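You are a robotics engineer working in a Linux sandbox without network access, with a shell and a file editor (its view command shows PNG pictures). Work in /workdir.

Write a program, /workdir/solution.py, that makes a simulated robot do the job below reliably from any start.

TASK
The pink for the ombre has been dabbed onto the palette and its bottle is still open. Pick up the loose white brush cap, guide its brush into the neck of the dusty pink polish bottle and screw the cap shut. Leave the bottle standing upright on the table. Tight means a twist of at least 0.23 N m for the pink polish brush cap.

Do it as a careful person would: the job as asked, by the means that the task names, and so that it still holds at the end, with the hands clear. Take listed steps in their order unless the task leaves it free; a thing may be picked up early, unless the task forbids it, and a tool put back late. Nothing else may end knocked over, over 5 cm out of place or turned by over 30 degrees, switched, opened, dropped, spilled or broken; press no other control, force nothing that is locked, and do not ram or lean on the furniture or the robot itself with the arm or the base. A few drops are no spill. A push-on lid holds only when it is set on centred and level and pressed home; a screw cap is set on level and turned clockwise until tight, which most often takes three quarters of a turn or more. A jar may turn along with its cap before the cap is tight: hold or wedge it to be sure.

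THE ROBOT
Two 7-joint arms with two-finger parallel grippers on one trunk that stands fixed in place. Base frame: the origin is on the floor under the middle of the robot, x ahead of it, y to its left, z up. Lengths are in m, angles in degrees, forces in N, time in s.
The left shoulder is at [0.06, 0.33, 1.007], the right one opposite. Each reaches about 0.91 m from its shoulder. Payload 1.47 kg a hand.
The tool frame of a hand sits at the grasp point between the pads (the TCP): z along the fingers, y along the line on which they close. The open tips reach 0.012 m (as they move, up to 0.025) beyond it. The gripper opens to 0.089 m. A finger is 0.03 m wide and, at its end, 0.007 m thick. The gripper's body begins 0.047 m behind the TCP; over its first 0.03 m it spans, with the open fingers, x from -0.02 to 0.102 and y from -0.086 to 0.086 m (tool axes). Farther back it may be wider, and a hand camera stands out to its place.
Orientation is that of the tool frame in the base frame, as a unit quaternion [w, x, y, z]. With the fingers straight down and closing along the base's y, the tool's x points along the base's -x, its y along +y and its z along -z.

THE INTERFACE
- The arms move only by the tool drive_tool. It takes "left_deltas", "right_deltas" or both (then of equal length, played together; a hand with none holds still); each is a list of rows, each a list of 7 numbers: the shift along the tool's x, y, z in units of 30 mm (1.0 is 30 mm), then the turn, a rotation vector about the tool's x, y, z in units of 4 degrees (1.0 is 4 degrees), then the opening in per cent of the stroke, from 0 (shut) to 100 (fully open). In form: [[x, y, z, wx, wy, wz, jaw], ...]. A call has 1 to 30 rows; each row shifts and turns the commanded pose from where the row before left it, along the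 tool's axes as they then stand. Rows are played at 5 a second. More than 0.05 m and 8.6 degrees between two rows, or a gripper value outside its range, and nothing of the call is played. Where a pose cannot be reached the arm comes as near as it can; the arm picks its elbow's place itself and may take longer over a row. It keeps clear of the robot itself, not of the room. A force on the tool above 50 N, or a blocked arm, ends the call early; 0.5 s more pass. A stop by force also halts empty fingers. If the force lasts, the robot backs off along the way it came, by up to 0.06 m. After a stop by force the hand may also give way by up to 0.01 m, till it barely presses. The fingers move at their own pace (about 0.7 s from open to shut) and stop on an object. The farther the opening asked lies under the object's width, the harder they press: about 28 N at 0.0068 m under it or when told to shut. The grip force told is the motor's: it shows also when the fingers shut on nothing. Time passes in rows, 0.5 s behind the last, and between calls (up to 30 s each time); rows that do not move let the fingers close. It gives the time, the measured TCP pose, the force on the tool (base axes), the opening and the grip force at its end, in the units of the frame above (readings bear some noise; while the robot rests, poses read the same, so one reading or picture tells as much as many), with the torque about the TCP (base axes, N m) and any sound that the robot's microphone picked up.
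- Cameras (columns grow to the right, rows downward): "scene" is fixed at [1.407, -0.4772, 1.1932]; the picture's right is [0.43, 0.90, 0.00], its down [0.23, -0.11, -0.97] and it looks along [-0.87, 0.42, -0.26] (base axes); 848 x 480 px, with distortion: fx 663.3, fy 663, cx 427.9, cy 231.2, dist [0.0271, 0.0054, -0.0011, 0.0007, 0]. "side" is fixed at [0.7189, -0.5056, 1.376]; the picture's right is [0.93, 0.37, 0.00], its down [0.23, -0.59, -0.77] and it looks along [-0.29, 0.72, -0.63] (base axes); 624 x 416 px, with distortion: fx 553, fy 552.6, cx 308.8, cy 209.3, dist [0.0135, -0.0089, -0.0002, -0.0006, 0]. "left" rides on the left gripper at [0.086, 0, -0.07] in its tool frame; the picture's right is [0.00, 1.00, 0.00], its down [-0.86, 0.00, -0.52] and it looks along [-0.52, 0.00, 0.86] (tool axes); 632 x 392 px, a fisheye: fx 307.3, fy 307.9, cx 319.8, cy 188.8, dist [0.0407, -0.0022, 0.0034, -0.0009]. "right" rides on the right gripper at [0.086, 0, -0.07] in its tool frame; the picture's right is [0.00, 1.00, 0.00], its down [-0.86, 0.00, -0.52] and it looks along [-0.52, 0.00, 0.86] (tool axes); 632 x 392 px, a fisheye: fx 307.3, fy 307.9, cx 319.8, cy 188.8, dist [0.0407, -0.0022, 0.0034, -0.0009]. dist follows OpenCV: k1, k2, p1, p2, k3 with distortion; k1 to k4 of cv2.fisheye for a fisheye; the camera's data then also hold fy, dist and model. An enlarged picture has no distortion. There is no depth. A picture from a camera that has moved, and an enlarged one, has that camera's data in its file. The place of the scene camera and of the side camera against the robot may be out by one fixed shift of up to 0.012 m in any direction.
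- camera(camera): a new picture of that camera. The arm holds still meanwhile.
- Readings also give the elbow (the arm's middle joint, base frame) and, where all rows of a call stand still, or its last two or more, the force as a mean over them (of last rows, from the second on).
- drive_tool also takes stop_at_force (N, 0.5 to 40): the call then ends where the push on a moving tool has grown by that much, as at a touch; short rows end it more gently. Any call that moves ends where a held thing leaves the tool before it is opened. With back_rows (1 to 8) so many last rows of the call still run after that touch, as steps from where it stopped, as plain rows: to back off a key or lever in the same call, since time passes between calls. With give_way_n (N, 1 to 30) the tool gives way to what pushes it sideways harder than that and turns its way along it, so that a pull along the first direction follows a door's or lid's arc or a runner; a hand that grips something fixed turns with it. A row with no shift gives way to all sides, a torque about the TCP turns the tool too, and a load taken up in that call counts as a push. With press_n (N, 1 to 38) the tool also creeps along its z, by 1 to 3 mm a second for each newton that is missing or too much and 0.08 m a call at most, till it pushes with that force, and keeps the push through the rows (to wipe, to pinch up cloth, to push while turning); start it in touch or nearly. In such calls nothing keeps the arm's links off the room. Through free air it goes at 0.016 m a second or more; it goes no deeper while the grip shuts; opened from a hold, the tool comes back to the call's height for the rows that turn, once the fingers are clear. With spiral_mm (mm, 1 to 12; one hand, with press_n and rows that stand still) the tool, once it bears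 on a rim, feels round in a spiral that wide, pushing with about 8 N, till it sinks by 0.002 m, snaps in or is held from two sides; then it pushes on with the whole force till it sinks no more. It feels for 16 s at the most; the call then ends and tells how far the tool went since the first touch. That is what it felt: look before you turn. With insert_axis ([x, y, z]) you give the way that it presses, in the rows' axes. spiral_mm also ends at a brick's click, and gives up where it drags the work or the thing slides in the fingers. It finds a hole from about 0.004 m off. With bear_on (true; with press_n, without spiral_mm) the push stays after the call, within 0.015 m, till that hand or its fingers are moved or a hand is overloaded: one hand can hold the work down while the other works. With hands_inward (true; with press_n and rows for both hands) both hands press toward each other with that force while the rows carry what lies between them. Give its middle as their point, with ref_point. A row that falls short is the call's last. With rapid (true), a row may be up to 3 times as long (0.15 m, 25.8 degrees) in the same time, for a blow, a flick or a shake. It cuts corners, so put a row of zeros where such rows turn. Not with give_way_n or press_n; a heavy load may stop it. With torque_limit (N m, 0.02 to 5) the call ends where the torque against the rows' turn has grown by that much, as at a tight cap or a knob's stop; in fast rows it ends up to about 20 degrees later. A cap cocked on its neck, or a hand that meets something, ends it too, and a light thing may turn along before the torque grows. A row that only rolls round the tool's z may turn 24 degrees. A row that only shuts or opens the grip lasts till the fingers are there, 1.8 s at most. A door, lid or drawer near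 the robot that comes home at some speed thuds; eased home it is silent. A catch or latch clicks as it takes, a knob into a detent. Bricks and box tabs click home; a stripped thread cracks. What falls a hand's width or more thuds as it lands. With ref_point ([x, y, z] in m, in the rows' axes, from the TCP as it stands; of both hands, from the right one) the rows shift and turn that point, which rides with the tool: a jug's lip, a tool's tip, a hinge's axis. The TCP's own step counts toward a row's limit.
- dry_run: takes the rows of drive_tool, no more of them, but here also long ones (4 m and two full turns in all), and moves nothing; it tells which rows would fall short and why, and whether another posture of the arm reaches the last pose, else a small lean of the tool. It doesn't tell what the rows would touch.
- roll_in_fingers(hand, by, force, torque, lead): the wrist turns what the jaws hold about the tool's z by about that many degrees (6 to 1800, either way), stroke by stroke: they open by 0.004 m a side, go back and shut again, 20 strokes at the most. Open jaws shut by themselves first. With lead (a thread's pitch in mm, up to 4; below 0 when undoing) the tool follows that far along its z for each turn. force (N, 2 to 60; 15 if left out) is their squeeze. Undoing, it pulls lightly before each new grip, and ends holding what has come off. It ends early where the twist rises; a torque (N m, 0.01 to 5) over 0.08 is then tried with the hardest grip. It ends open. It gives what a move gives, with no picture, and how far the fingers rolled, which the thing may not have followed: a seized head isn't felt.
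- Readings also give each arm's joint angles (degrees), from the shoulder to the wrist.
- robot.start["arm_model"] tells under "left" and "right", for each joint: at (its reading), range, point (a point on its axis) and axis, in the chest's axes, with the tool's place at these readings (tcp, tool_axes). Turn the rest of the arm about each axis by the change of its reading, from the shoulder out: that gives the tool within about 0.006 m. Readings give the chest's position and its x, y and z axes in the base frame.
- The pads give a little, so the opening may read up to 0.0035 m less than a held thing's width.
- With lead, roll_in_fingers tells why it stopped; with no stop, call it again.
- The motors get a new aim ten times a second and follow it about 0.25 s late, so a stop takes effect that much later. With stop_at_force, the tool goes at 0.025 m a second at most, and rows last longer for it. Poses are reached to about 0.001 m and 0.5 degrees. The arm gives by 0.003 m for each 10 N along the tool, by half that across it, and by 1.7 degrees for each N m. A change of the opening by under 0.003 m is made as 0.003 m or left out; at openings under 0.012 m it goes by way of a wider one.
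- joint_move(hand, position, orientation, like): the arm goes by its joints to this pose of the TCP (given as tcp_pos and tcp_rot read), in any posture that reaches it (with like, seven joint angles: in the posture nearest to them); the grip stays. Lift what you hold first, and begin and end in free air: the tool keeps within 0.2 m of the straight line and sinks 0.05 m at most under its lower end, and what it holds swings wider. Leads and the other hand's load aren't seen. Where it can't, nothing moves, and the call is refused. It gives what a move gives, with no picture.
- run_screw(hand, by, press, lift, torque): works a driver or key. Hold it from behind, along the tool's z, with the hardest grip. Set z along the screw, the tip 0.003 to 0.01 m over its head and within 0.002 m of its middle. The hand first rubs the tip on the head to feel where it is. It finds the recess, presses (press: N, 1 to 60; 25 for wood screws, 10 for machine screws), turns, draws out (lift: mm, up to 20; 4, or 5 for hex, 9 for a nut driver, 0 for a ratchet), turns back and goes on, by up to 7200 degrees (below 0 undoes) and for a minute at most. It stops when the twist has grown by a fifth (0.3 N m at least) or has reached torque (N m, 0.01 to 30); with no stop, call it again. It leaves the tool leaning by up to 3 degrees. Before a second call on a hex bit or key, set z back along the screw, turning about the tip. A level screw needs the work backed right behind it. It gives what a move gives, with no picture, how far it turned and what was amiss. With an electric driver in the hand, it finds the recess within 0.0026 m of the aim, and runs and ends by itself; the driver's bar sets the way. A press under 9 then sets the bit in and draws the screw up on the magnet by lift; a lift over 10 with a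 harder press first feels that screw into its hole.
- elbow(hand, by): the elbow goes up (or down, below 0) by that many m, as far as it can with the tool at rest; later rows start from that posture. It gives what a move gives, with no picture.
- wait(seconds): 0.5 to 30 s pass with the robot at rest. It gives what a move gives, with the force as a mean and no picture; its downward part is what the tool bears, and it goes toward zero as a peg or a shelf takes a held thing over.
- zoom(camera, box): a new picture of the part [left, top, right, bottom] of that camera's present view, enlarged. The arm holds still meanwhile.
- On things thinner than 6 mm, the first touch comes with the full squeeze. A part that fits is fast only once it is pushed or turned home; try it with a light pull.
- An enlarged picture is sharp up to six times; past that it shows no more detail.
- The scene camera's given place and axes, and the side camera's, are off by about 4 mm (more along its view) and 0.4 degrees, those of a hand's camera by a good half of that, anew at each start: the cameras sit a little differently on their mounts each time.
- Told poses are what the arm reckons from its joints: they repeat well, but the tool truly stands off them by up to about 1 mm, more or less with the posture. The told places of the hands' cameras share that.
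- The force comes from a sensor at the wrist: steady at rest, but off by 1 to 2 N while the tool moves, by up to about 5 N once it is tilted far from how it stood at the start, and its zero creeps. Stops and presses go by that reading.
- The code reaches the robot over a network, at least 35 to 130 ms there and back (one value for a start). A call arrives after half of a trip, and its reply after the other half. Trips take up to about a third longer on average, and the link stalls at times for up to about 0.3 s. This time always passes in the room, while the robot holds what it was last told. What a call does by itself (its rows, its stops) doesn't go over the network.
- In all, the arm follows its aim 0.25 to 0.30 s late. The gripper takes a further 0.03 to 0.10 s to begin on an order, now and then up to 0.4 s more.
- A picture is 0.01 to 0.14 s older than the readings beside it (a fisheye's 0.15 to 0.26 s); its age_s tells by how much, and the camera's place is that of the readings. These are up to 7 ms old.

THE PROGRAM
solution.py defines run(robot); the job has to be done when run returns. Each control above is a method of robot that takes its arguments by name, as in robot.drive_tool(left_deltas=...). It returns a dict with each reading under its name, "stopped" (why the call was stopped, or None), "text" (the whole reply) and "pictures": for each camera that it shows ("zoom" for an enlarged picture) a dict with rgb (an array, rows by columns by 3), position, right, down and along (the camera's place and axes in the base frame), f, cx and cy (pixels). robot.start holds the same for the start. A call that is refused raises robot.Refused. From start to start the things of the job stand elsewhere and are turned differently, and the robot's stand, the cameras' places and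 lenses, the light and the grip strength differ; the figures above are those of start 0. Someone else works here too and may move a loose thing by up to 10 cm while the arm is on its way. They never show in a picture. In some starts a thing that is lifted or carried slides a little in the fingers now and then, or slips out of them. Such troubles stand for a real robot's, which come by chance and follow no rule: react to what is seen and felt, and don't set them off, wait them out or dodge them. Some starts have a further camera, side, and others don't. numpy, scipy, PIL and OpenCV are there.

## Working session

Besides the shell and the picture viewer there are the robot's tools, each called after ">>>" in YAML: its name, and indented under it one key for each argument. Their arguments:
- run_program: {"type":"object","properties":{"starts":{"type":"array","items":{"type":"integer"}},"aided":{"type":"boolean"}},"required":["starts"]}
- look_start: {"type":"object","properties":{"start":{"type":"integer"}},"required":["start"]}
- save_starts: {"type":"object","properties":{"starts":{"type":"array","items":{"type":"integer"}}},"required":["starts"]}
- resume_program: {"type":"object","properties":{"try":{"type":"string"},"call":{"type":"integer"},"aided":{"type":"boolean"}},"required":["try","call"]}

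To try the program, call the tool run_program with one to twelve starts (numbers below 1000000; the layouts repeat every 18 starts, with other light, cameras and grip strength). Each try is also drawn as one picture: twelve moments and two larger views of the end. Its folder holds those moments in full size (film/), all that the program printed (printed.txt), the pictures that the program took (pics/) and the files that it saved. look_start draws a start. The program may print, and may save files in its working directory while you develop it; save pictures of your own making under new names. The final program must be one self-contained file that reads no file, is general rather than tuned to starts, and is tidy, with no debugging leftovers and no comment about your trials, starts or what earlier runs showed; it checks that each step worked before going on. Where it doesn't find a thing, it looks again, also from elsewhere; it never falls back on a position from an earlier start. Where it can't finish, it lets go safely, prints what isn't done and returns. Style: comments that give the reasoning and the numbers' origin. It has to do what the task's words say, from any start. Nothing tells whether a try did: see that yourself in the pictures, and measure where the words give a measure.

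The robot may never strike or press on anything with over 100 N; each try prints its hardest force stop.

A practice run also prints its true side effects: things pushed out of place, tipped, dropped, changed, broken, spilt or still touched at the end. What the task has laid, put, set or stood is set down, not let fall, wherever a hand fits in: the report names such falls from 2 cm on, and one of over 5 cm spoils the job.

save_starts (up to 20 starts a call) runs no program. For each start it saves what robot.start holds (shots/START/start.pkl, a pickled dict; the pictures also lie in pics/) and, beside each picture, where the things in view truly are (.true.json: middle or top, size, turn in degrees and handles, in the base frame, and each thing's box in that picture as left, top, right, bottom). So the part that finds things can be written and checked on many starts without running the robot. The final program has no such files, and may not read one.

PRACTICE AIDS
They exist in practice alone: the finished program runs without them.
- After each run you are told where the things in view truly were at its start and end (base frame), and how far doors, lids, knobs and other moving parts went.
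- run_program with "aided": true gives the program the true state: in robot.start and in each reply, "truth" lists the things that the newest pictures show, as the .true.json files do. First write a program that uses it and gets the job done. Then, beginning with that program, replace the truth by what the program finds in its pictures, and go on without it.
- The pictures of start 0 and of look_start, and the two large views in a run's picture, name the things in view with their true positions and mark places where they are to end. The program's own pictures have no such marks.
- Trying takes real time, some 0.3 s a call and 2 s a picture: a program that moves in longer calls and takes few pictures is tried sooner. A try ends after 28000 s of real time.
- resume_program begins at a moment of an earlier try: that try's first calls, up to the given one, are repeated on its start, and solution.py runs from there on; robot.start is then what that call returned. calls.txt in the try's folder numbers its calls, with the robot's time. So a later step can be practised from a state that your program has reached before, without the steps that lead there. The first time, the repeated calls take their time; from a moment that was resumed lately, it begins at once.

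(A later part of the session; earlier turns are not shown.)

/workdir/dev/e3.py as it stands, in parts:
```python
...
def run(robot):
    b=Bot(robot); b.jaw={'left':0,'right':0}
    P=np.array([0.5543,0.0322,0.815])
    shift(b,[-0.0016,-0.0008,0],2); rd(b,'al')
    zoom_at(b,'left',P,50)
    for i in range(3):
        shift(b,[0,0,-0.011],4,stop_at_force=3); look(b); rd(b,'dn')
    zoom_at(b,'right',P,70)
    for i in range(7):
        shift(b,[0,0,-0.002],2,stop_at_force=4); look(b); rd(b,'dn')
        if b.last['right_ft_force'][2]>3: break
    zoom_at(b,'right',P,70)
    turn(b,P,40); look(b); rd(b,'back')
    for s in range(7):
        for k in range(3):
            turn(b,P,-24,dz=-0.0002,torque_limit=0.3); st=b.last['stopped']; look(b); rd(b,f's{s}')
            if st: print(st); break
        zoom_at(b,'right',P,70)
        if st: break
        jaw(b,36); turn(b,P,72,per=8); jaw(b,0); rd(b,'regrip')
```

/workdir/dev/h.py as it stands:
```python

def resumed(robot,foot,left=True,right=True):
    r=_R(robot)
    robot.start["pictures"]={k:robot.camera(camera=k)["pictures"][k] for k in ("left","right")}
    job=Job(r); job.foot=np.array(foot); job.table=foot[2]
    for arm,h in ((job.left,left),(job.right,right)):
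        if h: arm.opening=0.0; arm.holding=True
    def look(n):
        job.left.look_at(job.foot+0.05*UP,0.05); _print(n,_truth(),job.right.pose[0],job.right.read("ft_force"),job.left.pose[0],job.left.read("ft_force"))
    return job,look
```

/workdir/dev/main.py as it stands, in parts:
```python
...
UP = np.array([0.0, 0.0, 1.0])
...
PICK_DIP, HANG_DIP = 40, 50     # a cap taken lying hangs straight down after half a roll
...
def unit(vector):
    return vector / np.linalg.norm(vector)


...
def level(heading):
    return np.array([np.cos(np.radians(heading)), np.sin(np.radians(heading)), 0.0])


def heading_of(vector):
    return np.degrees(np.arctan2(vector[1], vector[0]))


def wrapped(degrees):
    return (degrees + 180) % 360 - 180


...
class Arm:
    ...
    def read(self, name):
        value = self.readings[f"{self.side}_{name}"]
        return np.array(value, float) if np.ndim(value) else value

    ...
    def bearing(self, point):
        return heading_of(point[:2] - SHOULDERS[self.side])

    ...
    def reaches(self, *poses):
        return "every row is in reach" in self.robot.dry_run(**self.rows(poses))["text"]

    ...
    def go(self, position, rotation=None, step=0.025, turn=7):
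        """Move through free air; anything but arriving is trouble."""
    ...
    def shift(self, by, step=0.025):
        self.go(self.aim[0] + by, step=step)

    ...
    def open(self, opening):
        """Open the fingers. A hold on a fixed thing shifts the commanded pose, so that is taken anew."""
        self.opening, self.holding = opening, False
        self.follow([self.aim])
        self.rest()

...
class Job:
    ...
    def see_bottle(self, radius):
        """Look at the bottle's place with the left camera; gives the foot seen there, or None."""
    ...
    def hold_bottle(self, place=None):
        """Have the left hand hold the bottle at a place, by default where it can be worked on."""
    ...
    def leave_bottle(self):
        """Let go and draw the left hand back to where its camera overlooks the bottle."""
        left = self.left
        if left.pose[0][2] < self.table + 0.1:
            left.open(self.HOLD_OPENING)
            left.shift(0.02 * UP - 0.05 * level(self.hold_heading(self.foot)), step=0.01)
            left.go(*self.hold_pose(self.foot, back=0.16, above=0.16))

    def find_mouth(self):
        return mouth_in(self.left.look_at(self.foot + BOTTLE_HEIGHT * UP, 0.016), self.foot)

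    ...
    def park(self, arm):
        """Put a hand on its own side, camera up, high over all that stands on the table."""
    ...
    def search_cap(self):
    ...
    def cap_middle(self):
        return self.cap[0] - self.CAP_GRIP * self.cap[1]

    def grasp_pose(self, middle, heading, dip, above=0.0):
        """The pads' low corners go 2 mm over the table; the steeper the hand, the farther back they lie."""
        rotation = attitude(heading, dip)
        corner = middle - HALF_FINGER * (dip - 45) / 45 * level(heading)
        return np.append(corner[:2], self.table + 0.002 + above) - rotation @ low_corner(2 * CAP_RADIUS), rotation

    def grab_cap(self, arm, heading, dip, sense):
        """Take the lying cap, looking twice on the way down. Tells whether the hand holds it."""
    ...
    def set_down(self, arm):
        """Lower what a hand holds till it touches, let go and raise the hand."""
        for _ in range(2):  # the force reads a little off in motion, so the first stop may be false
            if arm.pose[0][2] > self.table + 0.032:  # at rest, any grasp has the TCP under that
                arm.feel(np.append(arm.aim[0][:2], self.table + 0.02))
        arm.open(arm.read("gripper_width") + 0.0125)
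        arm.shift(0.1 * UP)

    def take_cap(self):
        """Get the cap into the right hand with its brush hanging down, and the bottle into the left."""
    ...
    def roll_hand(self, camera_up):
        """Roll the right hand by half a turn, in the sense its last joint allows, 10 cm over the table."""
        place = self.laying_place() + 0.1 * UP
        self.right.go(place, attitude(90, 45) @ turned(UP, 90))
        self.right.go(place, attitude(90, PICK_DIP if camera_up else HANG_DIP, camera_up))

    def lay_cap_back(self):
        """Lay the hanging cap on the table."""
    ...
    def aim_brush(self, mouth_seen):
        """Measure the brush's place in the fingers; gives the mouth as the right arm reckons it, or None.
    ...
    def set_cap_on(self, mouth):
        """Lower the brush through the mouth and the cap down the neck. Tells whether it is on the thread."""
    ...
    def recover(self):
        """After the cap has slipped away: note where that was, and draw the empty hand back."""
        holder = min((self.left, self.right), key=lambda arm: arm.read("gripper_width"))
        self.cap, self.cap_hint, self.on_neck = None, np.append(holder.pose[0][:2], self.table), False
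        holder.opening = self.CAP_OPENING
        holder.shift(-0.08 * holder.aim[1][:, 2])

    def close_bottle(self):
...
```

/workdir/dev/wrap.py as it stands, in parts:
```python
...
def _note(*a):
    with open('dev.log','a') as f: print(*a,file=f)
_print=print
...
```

```bash
cd /workdir; d=$(ls -d runs/025*); grep -v "PRINT twist" $d/dev.log | head -90 | cut -c1-200; python3 dev/sum.py 025
```

```text
  #1 t=60.3 right n=3 p=[0.5697, 0.0847, 0.9009] F=[-1.3, -0.5, -1.7] w=0.0 g=23.5 q=[ 174  -59 -124   71   -3   68   89]
> recover
  #2 t=61.8 right n=4 p=[0.6005, 0.04, 0.9596] F=[-1.5, -0.2, -1.8] w=0.036 g=0.0 q=[ 173  -58 -123   60   -3   80   89]
< recover None foot [0.5598 0.1002 0.7604]
> close_bottle
> put_cap_on
> hold_bottle
< hold_bottle None foot [0.5598 0.1002 0.7604]
> find_mouth
  #3 zoom left bottle=[0.56, 0.1, 0.788] yaw 26.0 tilt 1 cap=[0.559, 0.101, 0.811] yaw 124.0 tilt 19
mouth_in -> None
< find_mouth None foot [0.5598 0.1002 0.7604]
> take_cap_from_neck
  #4 t=63.3 right n=1 p=[0.6005, 0.04, 0.9592] F=[-1.5, -0.2, -1.7] w=0.05 g=0.0 q=[ 173  -58 -123   60   -3   80   89]
  #5 t=64.1 right n=1 p=[0.6005, 0.04, 0.9593] F=[-1.5, 0.0, -1.6] w=0.05 g=0.0 q=[ 173  -58 -123   60   -3   80   89]
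  #6 t=65.2 right n=3 p=[0.5847, 0.0635, 0.8984] F=[-1.4, -0.5, -1.3] w=0.05 g=0.0 q=[ 174  -58 -126   69   -3   70   88]
  #7 t=66.2 right n=1 p=[0.5804, 0.0685, 0.8751] F=[-1.2, -0.4, -1.4] w=0.05 g=0.1 q=[ 174  -60 -127   71   -4   67   87]
  #8 t=69.0 right n=11 p=[0.5657, 0.09, 0.8447] F=[-1.3, -0.4, -1.6] w=0.05 g=0.1 q=[ 176  -62 -127   74   -5   62   88]
  #9 t=70.2 right n=1 p=[0.5656, 0.09, 0.8448] F=[-1.4, -0.6, -1.4] w=0.0236 g=28.0 q=[ 176  -62 -127   74   -5   62   88]
  #10 t=71.1 right n=2 p=[0.5656, 0.09, 0.8448] F=[-1.5, -0.6, -1.4] w=0.0236 g=27.7 q=[ 176  -62 -127   74   -5   62   88]
< take_cap_from_neck True foot [0.5598 0.1002 0.7604]
> draw_brush_out 0.9041879728794338
  #11 t=75.1 right n=16 p=[0.566, 0.09, 0.9052] F=[-1.4, -0.2, -1.9] w=0.0236 g=28.4 q=[ 175  -58 -124   71   -4   68   91]
< draw_brush_out True foot [0.5598 0.1002 0.7604]
  #12 t=76.0 right n=2 p=[0.5804, 0.069, 0.9044] F=[-1.7, -0.3, -1.8] w=0.0236 g=27.5 q=[ 174  -59 -125   69   -5   70   89]
> find_mouth
  #13 zoom left bottle=[0.56, 0.101, 0.788] yaw 26.0 tilt 1 cap=[0.575, 0.079, 0.867] yaw 119.0 tilt 7
mouth_in -> [0.5576 0.1002 0.8154]
< find_mouth [0.5576 0.1002 0.8154] foot [0.5598 0.1002 0.7604]
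> insert_brush [0.5576 0.1002 0.8154]
> aim_brush [0.5576 0.1002 0.8154]
  #14 t=78.3 right n=6 p=[0.5673, 0.0703, 0.9048] F=[-2.0, -0.2, -2.0] w=0.0236 g=27.4 q=[ 163  -39 -124  107    5   26  116]
> look_at_brush
  #15 t=79.1 right n=1 p=[0.5674, 0.0707, 0.905] F=[-1.7, -0.3, -2.0] w=0.0236 g=28.7 q=[ 163  -40 -124  107    5   26  116]
  #16 zoom left bottle=[0.559, 0.101, 0.788] yaw 26.0 tilt 1 cap=[0.569, 0.083, 0.868] yaw 81.0 tilt 7
  #17 zoom right bottle=[0.559, 0.101, 0.788] yaw 26.0 tilt 1 cap=[0.569, 0.083, 0.868] yaw 81.0 tilt 7
held_brush_in -> (array([0.5671, 0.0813, 0.841 ]), array([-0.0553, -0.0297, -0.998 ]))
held_brush_in -> (array([0.5706, 0.0824, 0.8349]), array([ 0.0453, -0.0007, -0.999 ]))
neck_in -> [0.5598 0.1002 0.8104]
< look_at_brush  foot [0.5598 0.1002 0.7604]
reckon -> (array([ 0.0381, -0.0005,  0.0572]), array([ 0.7534, -0.0428,  0.6561]), array([0.5578, 0.0997, 0.815 ]), np.float64(2.141183327900057))
  #18 t=81.0 right n=6 p=[0.5821, 0.0687, 0.9017] F=[-1.3, 0.0, -1.9] w=0.0236 g=28.0 q=[ 172  -66 -121   64   -3   75   89]
> look_at_brush
  #19 t=81.8 right n=1 p=[0.5817, 0.0691, 0.9019] F=[-1.6, -0.1, -1.9] w=0.0236 g=27.7 q=[ 172  -66 -121   64   -3   74   89]
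  #20 zoom left bottle=[0.56, 0.1, 0.788] yaw 26.0 tilt 1 cap=[0.571, 0.083, 0.867] yaw 119.0 tilt 2
  #21 zoom right bottle=[0.56, 0.1, 0.788] yaw 26.0 tilt 1 cap=[0.571, 0.083, 0.867] yaw 119.0 tilt 2
held_brush_in -> (array([0.5694, 0.083 , 0.8364]), array([-0.0133, -0.004 , -0.9999]))
held_brush_in -> (array([0.5712, 0.0842, 0.8362]), array([-0.0065,  0.0005, -1.    ]))
neck_in -> [0.56   0.1004 0.8104]
< look_at_brush  foot [0.5598 0.1002 0.7604]
reckon -> (array([ 0.0383, -0.001 ,  0.058 ]), array([ 0.7514, -0.0399,  0.6586]), array([0.5582, 0.1002, 0.8151]), np.float64(1.99654128666272))
  #22 t=83.8 right n=6 p=[0.5582, 0.0805, 0.9026] F=[-2.0, 0.0, -2.2] w=0.0236 g=27.4 q=[ 158  -46 -117  110   11   20  108]
> look_at_brush
  #23 t=84.6 right n=1 p=[0.558, 0.0808, 0.9028] F=[-2.3, -0.4, -2.0] w=0.0236 g=27.7 q=[ 158  -46 -117  110   11   20  108]
  #24 zoom left bottle=[0.559, 0.101, 0.788] yaw 27.0 tilt 1 cap=[0.559, 0.098, 0.868] yaw 81.0 tilt 2
  #25 zoom right bottle=[0.559, 0.101, 0.788] yaw 27.0 tilt 1 cap=[0.559, 0.098, 0.868] yaw 81.0 tilt 2
held_brush_in -> (array([0.5573, 0.0993, 0.8377]), array([-0.0085,  0.0006, -1.    ]))
held_brush_in -> (array([0.5595, 0.0993, 0.8365]), array([ 0.0014,  0.0028, -1.    ]))
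neck_in -> [0.5597 0.1002 0.8104]
< look_at_brush  foot [0.5598 0.1002 0.7604]
reckon -> (array([ 0.0383, -0.0009,  0.0581]), array([ 0.7551, -0.0413,  0.6543]), array([0.5578, 0.1004, 0.8152]), np.float64(2.0663610504033945))
< aim_brush [0.5578 0.1004 0.8152] foot [0.5598 0.1002 0.7604]
> set_cap_on [0.5578 0.1004 0.8152]
  #26 t=86.0 right n=3 p=[0.5583, 0.0808, 0.8874] F=[-2.0, 0.0, -2.2] w=0.0236 g=28.2 q=[ 158  -48 -118  111   11   18  107]
  #27 t=86.7 right n=1 p=[0.5586, 0.0808, 0.8877] F=[-2.0, -0.1, -2.4] w=0.0236 g=28.0 q=[ 158  -48 -118  111   11   18  107]
  #28 t=87.5 right n=1 p=[0.5575, 0.0814, 0.888] F=[-1.9, -0.2, -2.3] w=0.0236 g=28.3 q=[ 158  -48 -118  111   11   18  107]
  #29 t=88.3 right n=1 p=[0.5581, 0.0822, 0.8867] F=[-2.0, -0.4, -2.1] w=0.0236 g=28.1 q=[ 158  -48 -118  111   11   18  107]
  #30 t=90.9 right n=10 p=[0.5583, 0.0817, 0.8499] F=[-2.2, -0.3, -2.0] w=0.0236 g=27.9 q=[ 160  -52 -120  111   10   15  105]
  #31 t=92.7 right n=20 p=[0.5585, 0.0819, 0.8474] F=[-2.3, -0.2, -1.4] w=0.0236 g=27.7 q=[ 160  -52 -120  111   10   15  104] stopped in row 6 (right hand): the force on the tool changed by as much a
  #32 t=97.1 right n=3 p=[0.5582, 0.0832, 0.841] F=[-1.4, -0.3, -1.4] w=0.0236 g=27.7 q=[ 161  -53 -121  110   10   14  104] the right tool went since the first touch: [-0.0003, 0.0014, -0.0063] stopp
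PRINT rim depth 0.0002973851292279242 0.0066973851292279965
< set_cap_on True foot [0.5598 0.1002 0.7604]
< insert_brush [0.5578 0.1004 0.8152] foot [0.5598 0.1002 0.7604]
< put_cap_on [0.5578 0.1004 0.8152] foot [0.5598 0.1002 0.7604]
> screw_cap [0.5578 0.1004 0.8152]
> stroke [0.5578 0.1004 0.8152]
> grip_for_stroke [0.5578 0.1004 0.8152]
  #33 t=98.1 right n=1 p=[0.5581, 0.0833, 0.841] F=[-2.0, 0.0, -1.8] w=0.0356 g=0.1 q=[ 161  -53 -121  110   10   14  104]
  #34 t=98.9 right n=1 p=[0.5582, 0.0832, 0.841] F=[-2.0, -0.2, -1.8] w=0.0356 g=0.1 q=[ 161  -53 -121  110   10   14  104]
  #35 t=100.5 right n=5 p=[0.5686, 0.0866, 0.8393] F=[-1.2, 0.1, -1.9] w=0.0356 g=0.0 q=[ 172  -68 -123   72   -2   64   87]
  #36 t=101.3 right n=1 p=[0.5687, 0.0872, 0.8401] F=[-1.6, -0.2, -1.6] w=0.0356 g=0.0 q=[ 172  -68 -123   72   -2   64   87]
  #37 t=102.2 right n=2 p=[0.5646, 0.0903, 0.8399] F=[-1.3, 0.1, -1.7] w=0.0356 g=0.0 q=[ 175  -63 -126   74   -7   61   89]
  #38 t=103.2 right n=1 p=[0.565, 0.0903, 0.8403] F=[-0.3, 0.1, -1.4] w=0.024 g=27.9 q=[ 175  -63 -126   74   -7   61   89]
  #39 t=104.2 right n=2 p=[0.565, 0.0904, 0.8403] F=[0.1, 0.1, -1.3] w=0.024 g=27.6 q=[ 175  -63 -126   74   -7   61   89]
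< grip_for_stroke -0.6251249999999999 foot [0.5598 0.1002 0.7604]
  #40 t=105.4 right n=3 p=[0.5627, 0.089, 0.84] F=[-0.4, 1.1, -1.4] w=0.024 g=27.7 q=[ 170  -57 -125   88   -5   46   97]
  #41 t=106.5 right n=3 p=[0.5603, 0.0881, 0.8401] F=[-0.2, 0.8, -2.0] w=0.024 g=28.4 q=[ 168  -52 -126   98   -2   33  105]
  #42 t=107.7 right n=3 p=[0.5583, 0.0884, 0.8399] F=[-1.4, 0.5, -1.6] w=0.024 g=28.2 q=[ 168  -48 -128  106    1   20  114]
  #43 t=108.9 right n=3 p=[0.5555, 0.0881, 0.84] F=[-0.6, 1.3, -1.3] w=0.024 g=27.8 q=[ 172  -42 -132  113    4    8  124]
< stroke (48, np.float64(0.032885000000000164), False) foot [0.5598 0.1002 0.7604]
025_start0 t=233.5 g=28 draw_brush_out=1 take_cap_from_neck=1 recover=1
    misfit [2.1, 2.0, 2.1] depth [(0.3, 6.7)] went [[-0.3, 1.4, -6.3]] Frange [3.6 2.5 2.3] early max 0.08 peak 0.315 ['444 0.3096025 2'] [] []
```

```bash
cd /workdir; cat > dev/t2.py <<'E'

def run(robot):
    job,look=resumed(robot,[0.6293,0.0423,0.7599])
    R=job.right
    job.brush=(np.array([0.0286, 0.0005, 0.0607]), unit(np.array([0.6772, 0.0056, 0.7358])))
    seen=job.find_mouth()
    for off in ([0.0035,0,0],[0,-0.0045,0],[-0.008,0,0]):
        mouth=job.aim_brush(seen)
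        _print('set',off,job.set_cap_on(mouth+off)); look('after')
    job.lay_cap_back(); look('laid')
    job.close_bottle()
    job.leave_bottle()
    _print(job.see_bottle(0.06))
E
cat dev/main.py dev/wrap.py dev/h.py dev/t2.py > solution.py
```

```text
(no output)
```

>>> resume_program:
  try: "021_start29"
  call: 36
  aided: true

```text
start 29: the program ran to its end; ended at 310 s after 234 calls; force stops 0; side effects: none; picture: runs/026_start29/film.png
truly, at the start (base frame, m): pink polish bottle middle [0.695, 0.155, 0.787], turned 135.0 degrees; dotting tool middle [0.723, 0.39, 0.764], turned 179.0 degrees; red nail tip middle [0.775, 0.244, 0.79], turned -170.0 degrees; liner brush middle [0.74, 0.395, 0.764], turned -178.0 degrees; tip stand middle [0.78, 0.245, 0.775], turned -170.0 degrees; bare nail tip middle [0.845, 0.25, 0.79], turned 175.0 degrees; tip stand middle [0.85, 0.25, 0.775], turned 175.0 degrees
truly, at the end (base frame, m): pink polish bottle middle [0.628, 0.046, 0.787], turned 106.0 degrees; pink polish brush cap middle [0.628, 0.046, 0.803], turned -13.0 degrees; ombre sponge middle [0.77, -0.175, 0.768]; acrylic palette middle [0.8, -0.046, 0.764], turned -82.0 degrees; red nail tip middle [0.775, 0.244, 0.79], turned -170.0 degrees; tip stand middle [0.78, 0.245, 0.775], turned -170.0 degrees; top gel brush cap middle [0.925, -0.155, 0.803], turned -82.0 degrees; dotting tool middle [0.723, 0.39, 0.764], turned 179.0 degrees; top gel bottle middle [0.925, -0.155, 0.787], turned -82.0 degrees; liner brush middle [0.74, 0.395, 0.764], turned -178.0 degrees; bare nail tip middle [0.845, 0.25, 0.79], turned 175.0 degrees; tip stand middle [0.85, 0.25, 0.775], turned 175.0 degrees; base gel brush cap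 middle [0.975, -0.085, 0.803], turned -102.0 degrees; filter drawer middle [0.858, -0.37, 0.802], slid to -0.0 (shut 0.0, open 0.132); pleated filter middle [0.873, -0.37, 0.806], turned -90.0 degrees; base gel bottle middle [0.975, -0.085, 0.787], turned -102.0 degrees
truly, parts that move: filter drawer slides from 0 (shut) to 132 (open) mm: -0 at the start, -0 to -0 on the way, -0 at the end
set [0.0035, 0, 0] False
after bottle=[0.629, 0.043, 0.788] yaw 122.0 tilt 0 cap=[0.633, 0.042, 0.868] yaw 84.0 tilt 2 [0.6306 0.0233 0.8977] [ 0.4 -0.1 -0.5] [0.6225 0.0524 0.7868] [0.9 0.  0.1]
set [0, -0.0045, 0] False
after bottle=[0.629, 0.043, 0.788] yaw 122.0 tilt 0 cap=[0.629, 0.037, 0.869] yaw 83.0 tilt 2 [0.6268 0.0179 0.8989] [ 0.5 -0.2 -0.7] [0.6225 0.0524 0.7868] [0.7 0.1 0.1]
set [-0.008, 0, 0] False
after bottle=[0.629, 0.043, 0.788] yaw 122.0 tilt 0 cap=[0.621, 0.042, 0.868] yaw 83.0 tilt 2 [0.6191 0.0231 0.898 ] [ 0.5 -0.3 -0.7] [0.6225 0.0525 0.7868] [ 0.8 -0.3  0. ]
laid bottle=[0.629, 0.043, 0.788] yaw 122.0 tilt 0 cap=[0.62, -0.083, 0.772] yaw 90.0 tilt 91 [ 0.6191 -0.1147  0.889 ] [ 0.3 -0.1 -0.5] [0.6226 0.0525 0.7868] [ 1.  -0.3 -0.1]
[0.6293 0.0447 0.7599]
```

```bash
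cd /workdir; d=$(ls -d runs/026*); grep -v "PRINT twist" $d/dev.log | awk '/> set_cap_on/,/< set_cap_on/ {print} /> lay_cap_back/,/< take_cap /{print}' | cut -c1-190; python3 dev/sum.py 026
```

```text
> set_cap_on [0.6331 0.0428 0.8148]
  #14 t=62.9 right n=3 p=[0.6306, 0.0232, 0.8835] F=[0.5, -0.3, -0.5] w=0.0232 g=27.6 q=[ 59  44 -49  94  85  66  72]
  #15 t=63.8 right n=1 p=[0.6305, 0.0233, 0.8838] F=[0.4, -0.3, -0.5] w=0.0232 g=27.8 q=[ 59  44 -50  94  85  66  72]
  #16 t=64.6 right n=1 p=[0.6301, 0.0225, 0.883] F=[0.3, 0.0, -0.3] w=0.0232 g=27.8 q=[ 59  44 -49  94  85  66  71]
  #17 t=65.5 right n=1 p=[0.6315, 0.0224, 0.8829] F=[0.4, -0.3, -0.2] w=0.0232 g=28.0 q=[ 59  44 -49  93  85  66  72]
  #18 t=66.8 right n=10 p=[0.6315, 0.023, 0.8787] F=[0.5, -0.2, 0.3] w=0.0232 g=28.1 q=[ 58  44 -49  93  86  65  71] stopped in row 4 (right hand): the force on the tool changed by as much a
> draw_brush_out 0.8981742983023137
  #19 t=68.5 right n=5 p=[0.6306, 0.0233, 0.8977] F=[0.4, -0.1, -0.5] w=0.0232 g=28.3 q=[ 59  42 -50  93  84  66  73]
< draw_brush_out True foot [0.6293 0.0423 0.7599]
< set_cap_on False foot [0.6293 0.0423 0.7599]
> set_cap_on [0.6295 0.0382 0.8149]
  #33 t=77.5 right n=3 p=[0.6263, 0.0183, 0.883] F=[0.4, -0.1, -0.2] w=0.0232 g=27.6 q=[ 59  42 -49  96  85  65  71]
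  #34 t=78.3 right n=1 p=[0.6271, 0.0188, 0.8838] F=[0.4, -0.2, -0.5] w=0.0232 g=28.1 q=[ 59  42 -49  95  85  65  71]
  #35 t=79.2 right n=1 p=[0.6271, 0.0188, 0.8838] F=[0.4, -0.2, -0.5] w=0.0232 g=27.7 q=[ 59  42 -49  95  85  65  71]
  #36 t=80.0 right n=1 p=[0.6273, 0.0174, 0.8829] F=[0.5, 0.0, -0.6] w=0.0232 g=27.7 q=[ 59  42 -49  95  85  65  71]
  #37 t=81.3 right n=10 p=[0.6274, 0.0176, 0.8786] F=[0.7, -0.3, 0.4] w=0.0232 g=27.9 q=[ 59  43 -49  95  86  64  70] stopped in row 3 (right hand): the force on the tool changed by as much 
> draw_brush_out 0.8985490960325861
  #38 t=82.9 right n=5 p=[0.6268, 0.0179, 0.8989] F=[0.5, -0.2, -0.7] w=0.0232 g=27.7 q=[ 59  41 -49  95  83  65  72]
< draw_brush_out True foot [0.6293 0.0423 0.7599]
< set_cap_on False foot [0.6293 0.0423 0.7599]
> set_cap_on [0.6216 0.0428 0.8148]
  #52 t=91.9 right n=3 p=[0.6178, 0.0233, 0.8828] F=[0.4, -0.4, -0.5] w=0.0232 g=27.8 q=[ 60  41 -47  97  84  63  71]
  #53 t=92.8 right n=1 p=[0.6196, 0.0235, 0.8829] F=[0.1, -0.1, -0.3] w=0.0232 g=27.9 q=[ 59  41 -47  96  84  63  71]
  #54 t=93.6 right n=1 p=[0.6188, 0.0227, 0.884] F=[0.3, -0.2, -0.5] w=0.0232 g=27.7 q=[ 59  41 -48  97  84  63  71]
  #55 t=94.5 right n=1 p=[0.6189, 0.0227, 0.8838] F=[0.3, -0.2, -0.6] w=0.0232 g=28.6 q=[ 59  41 -48  97  84  63  71]
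  #56 t=95.8 right n=10 p=[0.6197, 0.0224, 0.879] F=[0.4, -0.4, 0.4] w=0.0232 g=27.6 q=[ 60  42 -49  97  85  64  71] stopped in row 4 (right hand): the force on the tool changed by as much a
> draw_brush_out 0.8983961792725619
  #57 t=97.5 right n=5 p=[0.6191, 0.0231, 0.898] F=[0.5, -0.3, -0.7] w=0.0232 g=27.9 q=[ 60  40 -49  96  83  64  73]
< draw_brush_out True foot [0.6293 0.0423 0.7599]
< set_cap_on False foot [0.6293 0.0423 0.7599]
> lay_cap_back
  #59 t=99.4 right n=6 p=[0.6194, -0.1065, 0.8985] F=[0.1, -0.1, -0.5] w=0.0232 g=27.9 q=[ 50  38 -53  98  74  77  61]
> roll_hand
  #60 t=102.7 right n=13 p=[0.6194, -0.1068, 0.86] F=[0.3, 0.0, -0.4] w=0.0232 g=27.5 q=[ 44  39 -45 100  78  75 -35]
  #61 t=105.9 right n=13 p=[0.6197, -0.1071, 0.8597] F=[0.2, -0.4, -0.7] w=0.0232 g=27.8 q=[  38   38  -39  100   80   76 -128]
< roll_hand None foot [0.6293 0.0423 0.7599]
  #62 t=106.8 right n=1 p=[0.6191, -0.1144, 0.8596] F=[0.3, 0.0, -0.6] w=0.0232 g=28.0 q=[  37   38  -40  101   79   76 -128]
> set_down right
  #63 t=111.5 right n=20 p=[0.6197, -0.1147, 0.7891] F=[0.3, -0.2, 0.0] w=0.0232 g=27.6 q=[  35   46  -36  100   85   75 -135] stopped in row 20 (right hand): the force on the tool changed b
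  #64 t=112.6 right n=1 p=[0.6196, -0.1147, 0.789] F=[0.5, -0.1, -0.5] w=0.0357 g=0.1 q=[  35   46  -36  100   85   75 -135]
  #65 t=113.4 right n=1 p=[0.6197, -0.1147, 0.7891] F=[0.4, -0.2, -0.4] w=0.0357 g=0.0 q=[  35   46  -36  100   85   75 -135]
  #66 t=114.9 right n=4 p=[0.6191, -0.1147, 0.889] F=[0.3, -0.1, -0.5] w=0.0357 g=0.1 q=[  38   35  -41  100   77   78 -126]
< set_down None foot [0.6293 0.0423 0.7599]
< lay_cap_back None foot [0.6293 0.0423 0.7599]
  #67 zoom left bottle=[0.629, 0.043, 0.788] yaw 122.0 tilt 0 cap=[0.62, -0.083, 0.772] yaw 90.0 tilt 91
> close_bottle
> put_cap_on
> hold_bottle
< hold_bottle None foot [0.6293 0.0423 0.7599]
> take_cap
> search_cap
> park right
  #68 t=117.7 right n=10 p=[0.5593, -0.319, 0.9705] F=[0.4, 0.0, -0.3] w=0.0357 g=0.1 q=[  26   24  -53  104   60   95 -133]
< park None foot [0.6293 0.0423 0.7599]
  #69 zoom right bottle=[0.629, 0.043, 0.788] yaw 122.0 tilt 0 cap=[0.62, -0.083, 0.772] yaw 90.0 tilt 91
lying_cap_in -> (array([ 0.6183, -0.0482,  0.7717]), array([-0.0046,  1.    , -0.    ]))
< search_cap (array([ 0.6183, -0.0482,  0.7717]), array([-0.0046,  1.    , -0.    ])) foot [0.6293 0.0423 0.7599]
  #69 dry_run 'every row is in reach'
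  #69 dry_run 'every row is in reach'
> hold_bottle
< hold_bottle None foot [0.6293 0.0423 0.7599]
> grab_cap right 90.26283150050624 40 1
  #70 t=120.7 right n=10 p=[0.6185, -0.1112, 0.88] F=[0.2, -0.4, -0.4] w=0.0357 g=0.0 q=[  38   36  -41  101   78   77 -126]
  #71 zoom right bottle=[0.629, 0.043, 0.788] yaw 122.0 tilt 0 cap=[0.62, -0.083, 0.772] yaw 90.0 tilt 91
lying_cap_in -> (array([ 0.6195, -0.0512,  0.7717]), array([-0.0037,  1.    , -0.    ]))
  #72 t=122.0 right n=3 p=[0.6197, -0.1149, 0.8301] F=[0.5, -0.3, -0.4] w=0.0357 g=0.1 q=[  36   41  -37  101   81   75 -131]
  #73 zoom right bottle=[0.629, 0.043, 0.788] yaw 122.0 tilt 0 cap=[0.62, -0.083, 0.772] yaw 90.0 tilt 91
lying_cap_in -> (array([ 0.619 , -0.0495,  0.7717]), array([-0.0054,  1.    , -0.    ]))
  #74 t=123.0 right n=1 p=[0.6192, -0.1133, 0.8197] F=[0.6, -0.4, -0.4] w=0.0357 g=0.0 q=[  35   42  -37  101   82   75 -132]
  #75 t=125.3 right n=8 p=[0.6193, -0.1128, 0.7898] F=[0.2, -0.3, -0.4] w=0.0357 g=0.1 q=[  35   46  -36  100   85   74 -135]
  #76 t=126.3 right n=1 p=[0.6193, -0.1129, 0.7897] F=[0.2, -0.3, -0.5] w=0.0232 g=28.0 q=[  35   46  -36  100   85   74 -135]
  #77 t=127.4 right n=2 p=[0.6193, -0.1129, 0.7898] F=[0.1, -0.2, -0.4] w=0.0232 g=27.8 q=[  35   46  -36  100   85   74 -135]
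< grab_cap True foot [0.6293 0.0423 0.7599]
  #78 t=129.2 right n=6 p=[0.6192, -0.1124, 0.8495] F=[0.2, -0.1, -0.7] w=0.0232 g=28.1 q=[  36   39  -38  101   80   75 -129]
> roll_hand
  #79 t=132.5 right n=13 p=[0.6198, -0.1072, 0.861] F=[0.4, -0.3, -0.6] w=0.0232 g=27.7 q=[ 43  38 -44 100  77  74 -35]
  #80 t=135.8 right n=13 p=[0.6202, -0.1079, 0.8604] F=[0.4, -0.4, -0.4] w=0.0232 g=28.1 q=[ 49  40 -50 100  76  74  58]
< roll_hand None foot [0.6293 0.0423 0.7599]
< take_cap None foot [0.6293 0.0423 0.7599]
> set_cap_on [0.6295 0.0427 0.815 ]
  #94 t=145.9 right n=3 p=[0.6274, 0.023, 0.8841] F=[0.3, -0.3, -0.3] w=0.0232 g=28.0 q=[ 58  42 -47  93  82  64  74]
  #95 t=148.6 right n=10 p=[0.6274, 0.0229, 0.8483] F=[0.5, -0.2, -0.3] w=0.0232 g=27.9 q=[ 57  45 -45  94  84  62  71]
  #96 t=151.1 right n=20 p=[0.6276, 0.0228, 0.8443] F=[0.2, -0.4, 0.4] w=0.0232 g=27.8 q=[ 56  46 -44  94  85  62  71] stopped in row 9 (right hand): the force on the tool changed by as much
  #97 t=157.4 right n=3 p=[0.6263, 0.0257, 0.8375] F=[0.5, -1.4, 0.4] w=0.0232 g=27.4 q=[ 56  46 -43  94  85  60  70] the right tool went since the first touch: [-0.0014, 0.0029, -0.0065] st
PRINT rim depth 0.0006353320470363424 0.007435332047036371
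< set_cap_on True foot [0.6293 0.0423 0.7599]
026_start29 t=309.4 g=28 aim_brush=4 set_cap_on=4 draw_brush_out=3 lay_cap_back=1
    misfit [0.2, 0.6, 0.7, 0.4, 0.5, 0.6, 0.3, 0.8, 0.8, 0.3, 0.5, 0.7] depth [(0.6, 7.4)] went [[-1.4, 2.9, -6.5]] Frange [3.8 3.5 0.7] early max 0.06 peak 0.317 ['474 0.3165125 2'] [] []
```

```bash
cd /workdir; for r in 021_start25 021_start30 021_start38 020_start17 020_start2; do echo $r; grep -B3 "< .*TROUBLE" runs/$r/dev.log | grep -E "^  #" | tail -3 | cut -c1-260; grep -A8 "> recover" runs/$r/dev.log | grep zoom | head -1;  done
```

```text
021_start25
  #34 t=49.2 right n=13 p=[0.6198, -0.108, 0.86] F=[-0.4, -0.9, -0.8] w=0.0 g=22.8 q=[ 26  31 -20 102  64  60  16] stopped in row 7 (right hand): the held thing left the tool; the commanded pose is now the measured one
  #83 t=120.1 right n=13 p=[0.619, -0.1076, 0.8602] F=[-0.5, -0.7, -0.9] w=0.0233 g=27.9 q=[ 34  35 -33 100  72  69 -34]
  #84 t=123.5 right n=13 p=[0.6186, -0.1086, 0.8598] F=[-0.7, -0.6, -0.9] w=0.0 g=20.7 q=[ 41  36 -39 100  70  69  59] stopped in row 13 (right hand): the held thing left the tool; the commanded pose is now the measured one
  #36 zoom left bottle=[0.628, 0.042, 0.788] yaw -81.0 tilt 0 cap=[0.72, -0.037, 0.772] yaw 22.0 tilt 91
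021_start30
  #32 t=46.9 right n=6 p=[0.7116, -0.1935, 0.851] F=[0.8, -0.2, -0.1] w=0.0232 g=28.0 q=[  16   54  -32   73   75   85 -124]
  #33 t=48.6 right n=13 p=[0.6712, -0.1566, 0.8551] F=[0.9, -0.6, -0.1] w=0.0 g=22.8 q=[ 27  45 -36  88  76  78 -86] stopped in row 6 (right hand): the held thing left the tool; the commanded pose is now the measured one
021_start38
  #32 t=44.7 right n=6 p=[0.6621, -0.2455, 0.8485] F=[-0.8, -0.9, -1.1] w=0.0232 g=28.0 q=[  23   51  -46   86   80   92 -133]
  #33 t=46.1 right n=13 p=[0.6527, -0.2151, 0.8505] F=[-0.6, -1.1, -0.9] w=0.0 g=20.9 q=[  29   47  -47   92   80   88 -111] stopped in row 4 (right hand): the held thing left the tool; the commanded pose is now the measured one
020_start17
020_start2
  #239 camera side bottle=[0.807, 0.012, 0.787] yaw 58.0 tilt 0 cap=[0.807, 0.012, 0.803] yaw 6.0 tilt 0
```

View /workdir/start0/pics/000_side.png

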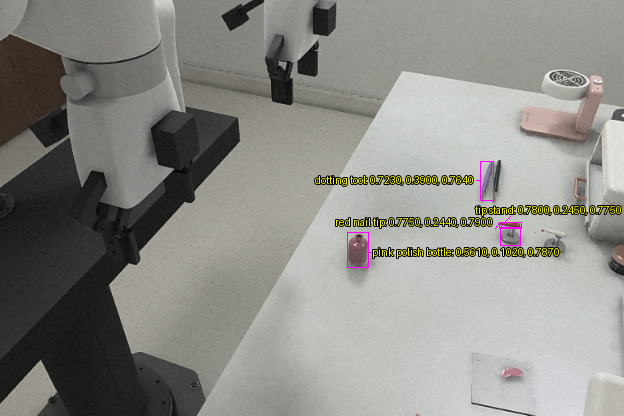

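```bash
cd /workdir; cat > dev/place.py <<'E'

def place(job,target,heading):
    """dev: put the lying cap at a target"""
    target=np.array([*target,job.table])
    job.leave_bottle(); job.park(job.left); job.park(job.right)
    job.cap=job.cap or job.search_cap()
    m=job.cap_middle()
    for dip,arm,sense in product((90,70,55),(job.right,job.left),(1,-1)):
        s0=wrapped(heading_of(sense*job.cap[1])-arm.bearing(m)); s1=wrapped(heading+(0 if sense==1 else 180)-arm.bearing(target))
        h0,h1=arm.bearing(m)+s0,arm.bearing(target)+s1
        poses=[job.grasp_pose(m+p*(target-m),h0+p*(h1-h0),dip,above=0.09) for p in (0,0.33,0.66,1)]
        if max(abs(s0),abs(s1))<=150 and arm.reaches(*poses, job.grasp_pose(target,h1,dip)):
            if job.grab_cap(arm,h0,dip,sense):
                for p in poses: arm.go(*p,step=0.02,turn=6)
                job.set_down(arm); job.park(arm)
                job.cap=None; job.cap_hint=None
                return True
    return False

def trial(job,targets):
    for target,heading in targets:
        _note('=========== PLACE',target,heading)
        ok=place(job,target,heading)
        job.hold_bottle()
        t0=job.readings['t']; _note('=========== TAKE')
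        job.cap=None; job.cap_hint=None
        try:
            job.take_cap(); res='taken'
        except Trouble as e:
            res='TROUBLE '+str(e)
        _print(target,heading,'placed' if ok else 'NOT placed',res,round(job.readings['t']-t0),job.foot)
        if res!='taken': return
        job.lay_cap_back()
E
cat > dev/t2.py <<'E'

def run(robot):
    job,look=resumed(robot,[0.6293,0.0423,0.7599])
    job.lay_cap_back()
    trial(job,[((0.66,0.20),0),((0.79,-0.26),90),((0.68,0.02),150),((0.50,-0.10),-100),((0.52,0.2),200)])
    job.leave_bottle()
E
cat dev/main.py dev/wrap.py dev/h.py dev/place.py dev/t2.py > solution.py
```

```text
(no output)
```

>>> resume_program:
  try: "021_start29"
  call: 36
  aided: true

```text
start 29: the program ran to its end; ended at 276 s after 178 calls; force stops 0; side effects: none; picture: runs/027_start29/film.png
truly, at the start (base frame, m): pink polish bottle middle [0.695, 0.155, 0.787], turned 135.0 degrees; dotting tool middle [0.723, 0.39, 0.764], turned 179.0 degrees; red nail tip middle [0.775, 0.244, 0.79], turned -170.0 degrees; liner brush middle [0.74, 0.395, 0.764], turned -178.0 degrees; tip stand middle [0.78, 0.245, 0.775], turned -170.0 degrees; bare nail tip middle [0.845, 0.25, 0.79], turned 175.0 degrees; tip stand middle [0.85, 0.25, 0.775], turned 175.0 degrees
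truly, at the end (base frame, m): pink polish bottle middle [0.631, 0.045, 0.787], turned 123.0 degrees; pink polish brush cap middle [0.546, -0.05, 0.772], turned 47.0 degrees; ombre sponge middle [0.77, -0.175, 0.768]; acrylic palette middle [0.8, -0.046, 0.764], turned -82.0 degrees; red nail tip middle [0.775, 0.244, 0.79], turned -170.0 degrees; tip stand middle [0.78, 0.245, 0.775], turned -170.0 degrees; top gel brush cap middle [0.925, -0.155, 0.803], turned -82.0 degrees; top gel bottle middle [0.925, -0.155, 0.787], turned -82.0 degrees; dotting tool middle [0.723, 0.39, 0.764], turned 179.0 degrees; liner brush middle [0.74, 0.395, 0.764], turned -178.0 degrees; bare nail tip middle [0.845, 0.25, 0.79], turned 175.0 degrees; base gel brush cap middle [0.975, -0.085, 0.803], turned -102.0 degrees; filter drawer middle [0.858, -0.37, 0.802], slid to -0.0 (shut 0.0, open 0.132); base gel bottle middle [0.975, -0.085, 0.787], turned -102.0 degrees; tip stand middle [0.85, 0.25, 0.775], turned 175.0 degrees; pleated filter middle [0.873, -0.37, 0.806], turned -90.0 degrees
truly, parts that move: filter drawer slides from 0 (shut) to 132 (open) mm: -0 at the start, -0 to -0 on the way, -0 at the end; pump dish slides from 0 (shut) to 6 (open) mm: -0 at the start, -0 to -0 on the way, -0 at the end
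(0.66, 0.2) 0 placed taken 78 [0.6312 0.0431 0.76  ]
(0.79, -0.26) 90 NOT placed TROUBLE the right hand lost what it held 17 [0.6319 0.0432 0.7601]
```

```bash
cd /workdir; d=$(ls -d runs/027*); grep -nE "^(=====|> (grab|lay|search|carry|take_b|set_down|recover)|< (grab|lay_cap_h|search|take_cap))|TROUBLE|left the tool" $d/dev.log | cut -c1-200; tail -20 $d/dev.log | cut -c1-220
```

```text
1:> lay_cap_back
8:> set_down right
15:=========== PLACE (0.66, 0.2) 0
28:> search_cap
34:< search_cap (array([ 0.6196, -0.0492,  0.7717]), array([-0.004,  1.   ,  0.   ])) foot [0.6293 0.0423 0.7599]
38:> grab_cap left 90.22771580768773 90 1
49:< grab_cap True foot [0.6293 0.0423 0.7599]
54:> set_down left
64:> take_bottle
91:=========== TAKE
93:> search_cap
133:< search_cap (array([0.7189, 0.2001, 0.7725]), array([ 0.9989,  0.0464, -0.    ])) foot [0.6306 0.0424 0.7607]
134:> lay_cap_handy 0
149:> grab_cap left 2.660433427486417 90 1
160:< grab_cap True foot [0.6306 0.0424 0.7607]
164:> set_down left
174:< lay_cap_handy True foot [0.6306 0.0424 0.7607]
178:> take_bottle
205:> grab_cap right 90.0 40 1
216:< grab_cap True foot [0.6312 0.0431 0.76  ]
222:< take_cap None foot [0.6312 0.0431 0.76  ]
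223:> lay_cap_back
230:> set_down right
237:=========== PLACE (0.79, -0.26) 90
250:> search_cap
256:< search_cap (array([ 0.6198, -0.0499,  0.7718]), array([0.015 , 0.9999, 0.    ])) foot [0.6312 0.0431 0.76  ]
270:> take_bottle
297:=========== TAKE
299:> search_cap
305:< search_cap (array([ 0.6197, -0.0504,  0.7719]), array([ 0.0039,  1.    , -0.    ])) foot [0.6319 0.0432 0.7601]
310:> grab_cap right 89.77928275267745 40 1
321:< grab_cap True foot [0.6319 0.0432 0.7601]
325:  #151 t=270.2 right n=13 p=[0.6203, -0.1078, 0.8605] F=[0.2, -0.4, -0.4] w=0.0 g=22.4 q=[ 45  39 -46 101  78  74  -9] stopped in row 4 (right hand): the held thing left the tool; the commanded po
326:< roll_hand TROUBLE the right hand lost what it held
327:< take_cap TROUBLE the right hand lost what it held
  #143 t=258.0 right n=3 p=[0.6197, -0.1164, 0.8292] F=[0.4, -0.2, -0.6] w=0.0357 g=0.0 q=[  35   41  -37  101   81   75 -131]
  #144 zoom right bottle=[0.631, 0.045, 0.788] yaw 123.0 tilt 0 cap=[0.62, -0.084, 0.772] yaw 90.0 tilt 91
lying_cap_in -> (array([ 0.6201, -0.0511,  0.7719]), array([ 0.0058,  1.    , -0.    ]))
  #145 t=259.1 right n=1 p=[0.62, -0.1148, 0.8196] F=[0.1, -0.2, -0.4] w=0.0357 g=0.0 q=[  35   42  -36  101   82   74 -132]
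  #146 t=261.4 right n=8 p=[0.6196, -0.1147, 0.7892] F=[0.1, -0.2, -0.2] w=0.0357 g=0.0 q=[  34   45  -34  100   84   73 -135]
  #147 t=262.6 right n=1 p=[0.6196, -0.1147, 0.7893] F=[0.1, -0.3, 0.0] w=0.0232 g=27.8 q=[  34   45  -34  100   84   73 -135]
  #148 t=263.7 right n=2 p=[0.6196, -0.1147, 0.7893] F=[0.1, -0.2, 0.0] w=0.0232 g=28.0 q=[  34   45  -34  100   84   73 -135]
< grab_cap True foot [0.6319 0.0432 0.7601]
  #149 t=265.3 right n=5 p=[0.619, -0.1152, 0.8496] F=[0.0, -0.5, -0.7] w=0.0232 g=27.7 q=[  36   38  -38  101   80   75 -130]
> roll_hand
  #150 t=268.6 right n=13 p=[0.6205, -0.1082, 0.8602] F=[0.1, -0.4, -0.6] w=0.0232 g=28.1 q=[ 42  39 -44 100  77  74 -35]
  #151 t=270.2 right n=13 p=[0.6203, -0.1078, 0.8605] F=[0.2, -0.4, -0.4] w=0.0 g=22.4 q=[ 45  39 -46 101  78  74  -9] stopped in row 4 (right hand): the held thing left the tool; the commanded pose is now the measured o
< roll_hand TROUBLE the right hand lost what it held
< take_cap TROUBLE the right hand lost what it held
> leave_bottle
  #152 t=271.3 left n=1 p=[0.6253, 0.0533, 0.786] F=[0.8, 0.0, 0.1] w=0.06 g=0.0 q=[ 140  -77 -120  122  -18  -22  -65]
  #153 t=272.1 left n=1 p=[0.6253, 0.0533, 0.786] F=[0.8, 0.0, 0.2] w=0.06 g=0.0 q=[ 140  -76 -120  122  -18  -22  -65]
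  #154 t=274.0 left n=6 p=[0.5975, 0.0949, 0.8062] F=[0.9, -0.1, 0.2] w=0.06 g=0.1 q=[ 130  -73 -118  132  -20  -21  -64]
  #155 t=276.4 left n=8 p=[0.5372, 0.1876, 0.9461] F=[0.8, -0.1, 0.4] w=0.06 g=0.0 q=[ 92 -61 -93 150 -21  -2 -55]
< leave_bottle None foot [0.6319 0.0432 0.7601]
```

View /workdir/runs/027_start29/film.png

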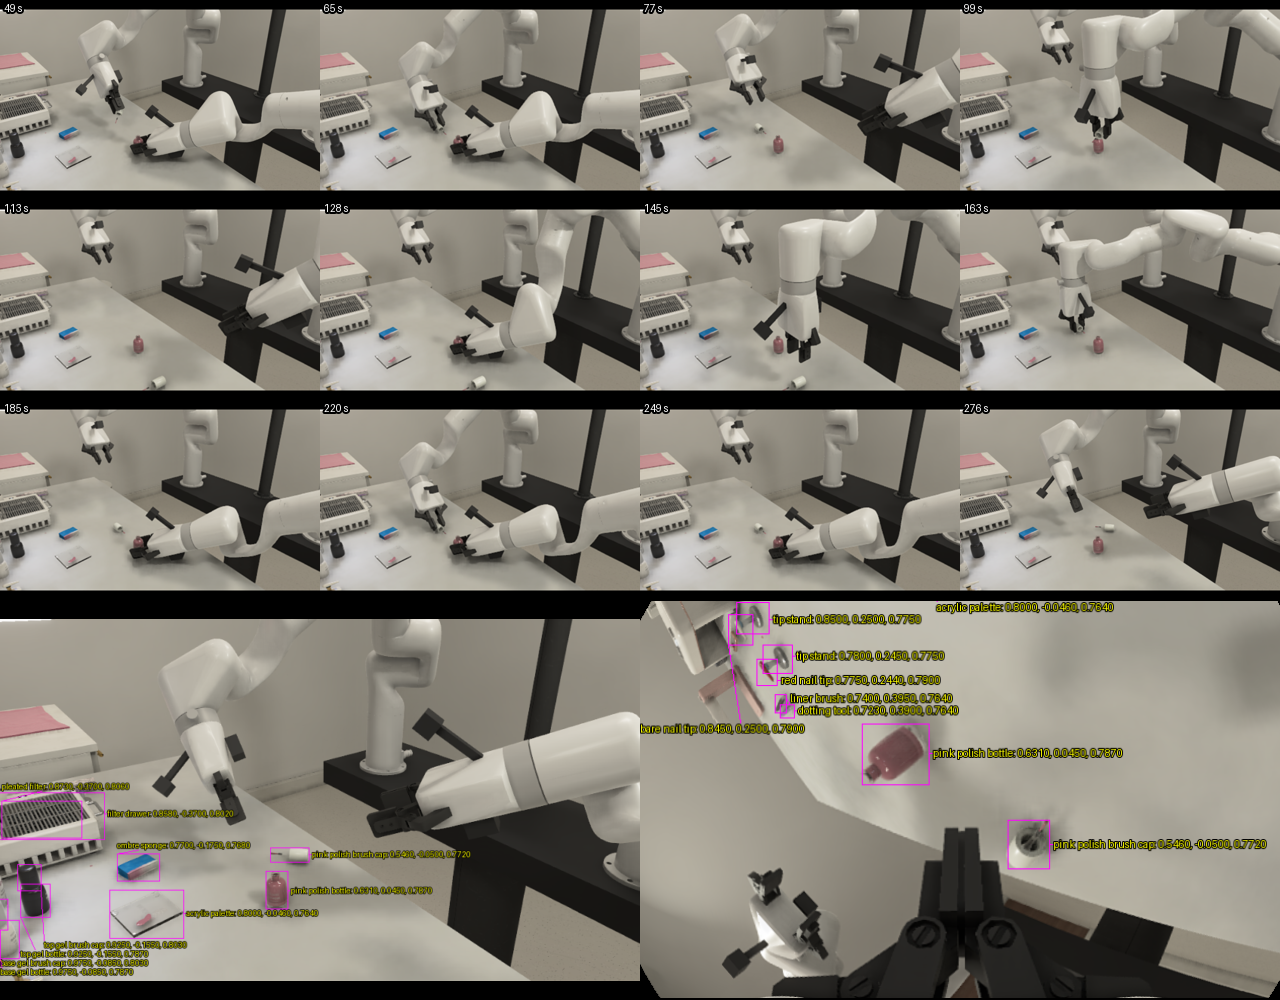

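```bash
cd /workdir; python3 - <<'E'
s=open('dev/place.py').read()
s=s.replace('''        try:
            job.take_cap(); res='taken'
        except Trouble as e:
            res='TROUBLE '+str(e)
''','''        for k in range(3):
            try:
                job.take_cap(); res='taken'; break
            except Slipped as e:
                _print('slip'); job.recover(); res='slips'
            except Trouble as e:
                res='TROUBLE '+str(e); break
''').replace('''        job.lay_cap_back()
''','''        try: job.lay_cap_back()
        except Slipped: _print('slip2'); job.recover()
''')
open('dev/place.py','w').write(s)
E
cat > dev/t2.py <<'E'

def run(robot):
    job,look=resumed(robot,[0.6293,0.0423,0.7599])
    job.lay_cap_back()
    job.cap=job.search_cap()
    ok=job.grab_cap(job.right,heading_of(job.cap[1])-25,PICK_DIP,1); look('skew %s'%ok)
    right=job.right
    position, rotation = right.pose
    way = level(heading_of(rotation[:, 2]))
    job.brush = (job.cap_middle() + job.CAP_GRIP * way - position) @ rotation * [1, 0, 1], way @ rotation
    right.shift(0.06 * UP, step=0.012)
    job.roll_hand(camera_up=False)
    b=job.brush
    _print(job.aim_brush(job.find_mouth()),b,job.brush)
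    job.lay_cap_back()
    trial(job,[((0.68,0.02),150),((0.50,-0.10),-100),((0.52,0.2),200),((0.72,-0.27),-30)])
    job.leave_bottle()
E
cat dev/main.py dev/wrap.py dev/h.py dev/place.py dev/t2.py > solution.py
```

```text
(no output)
```

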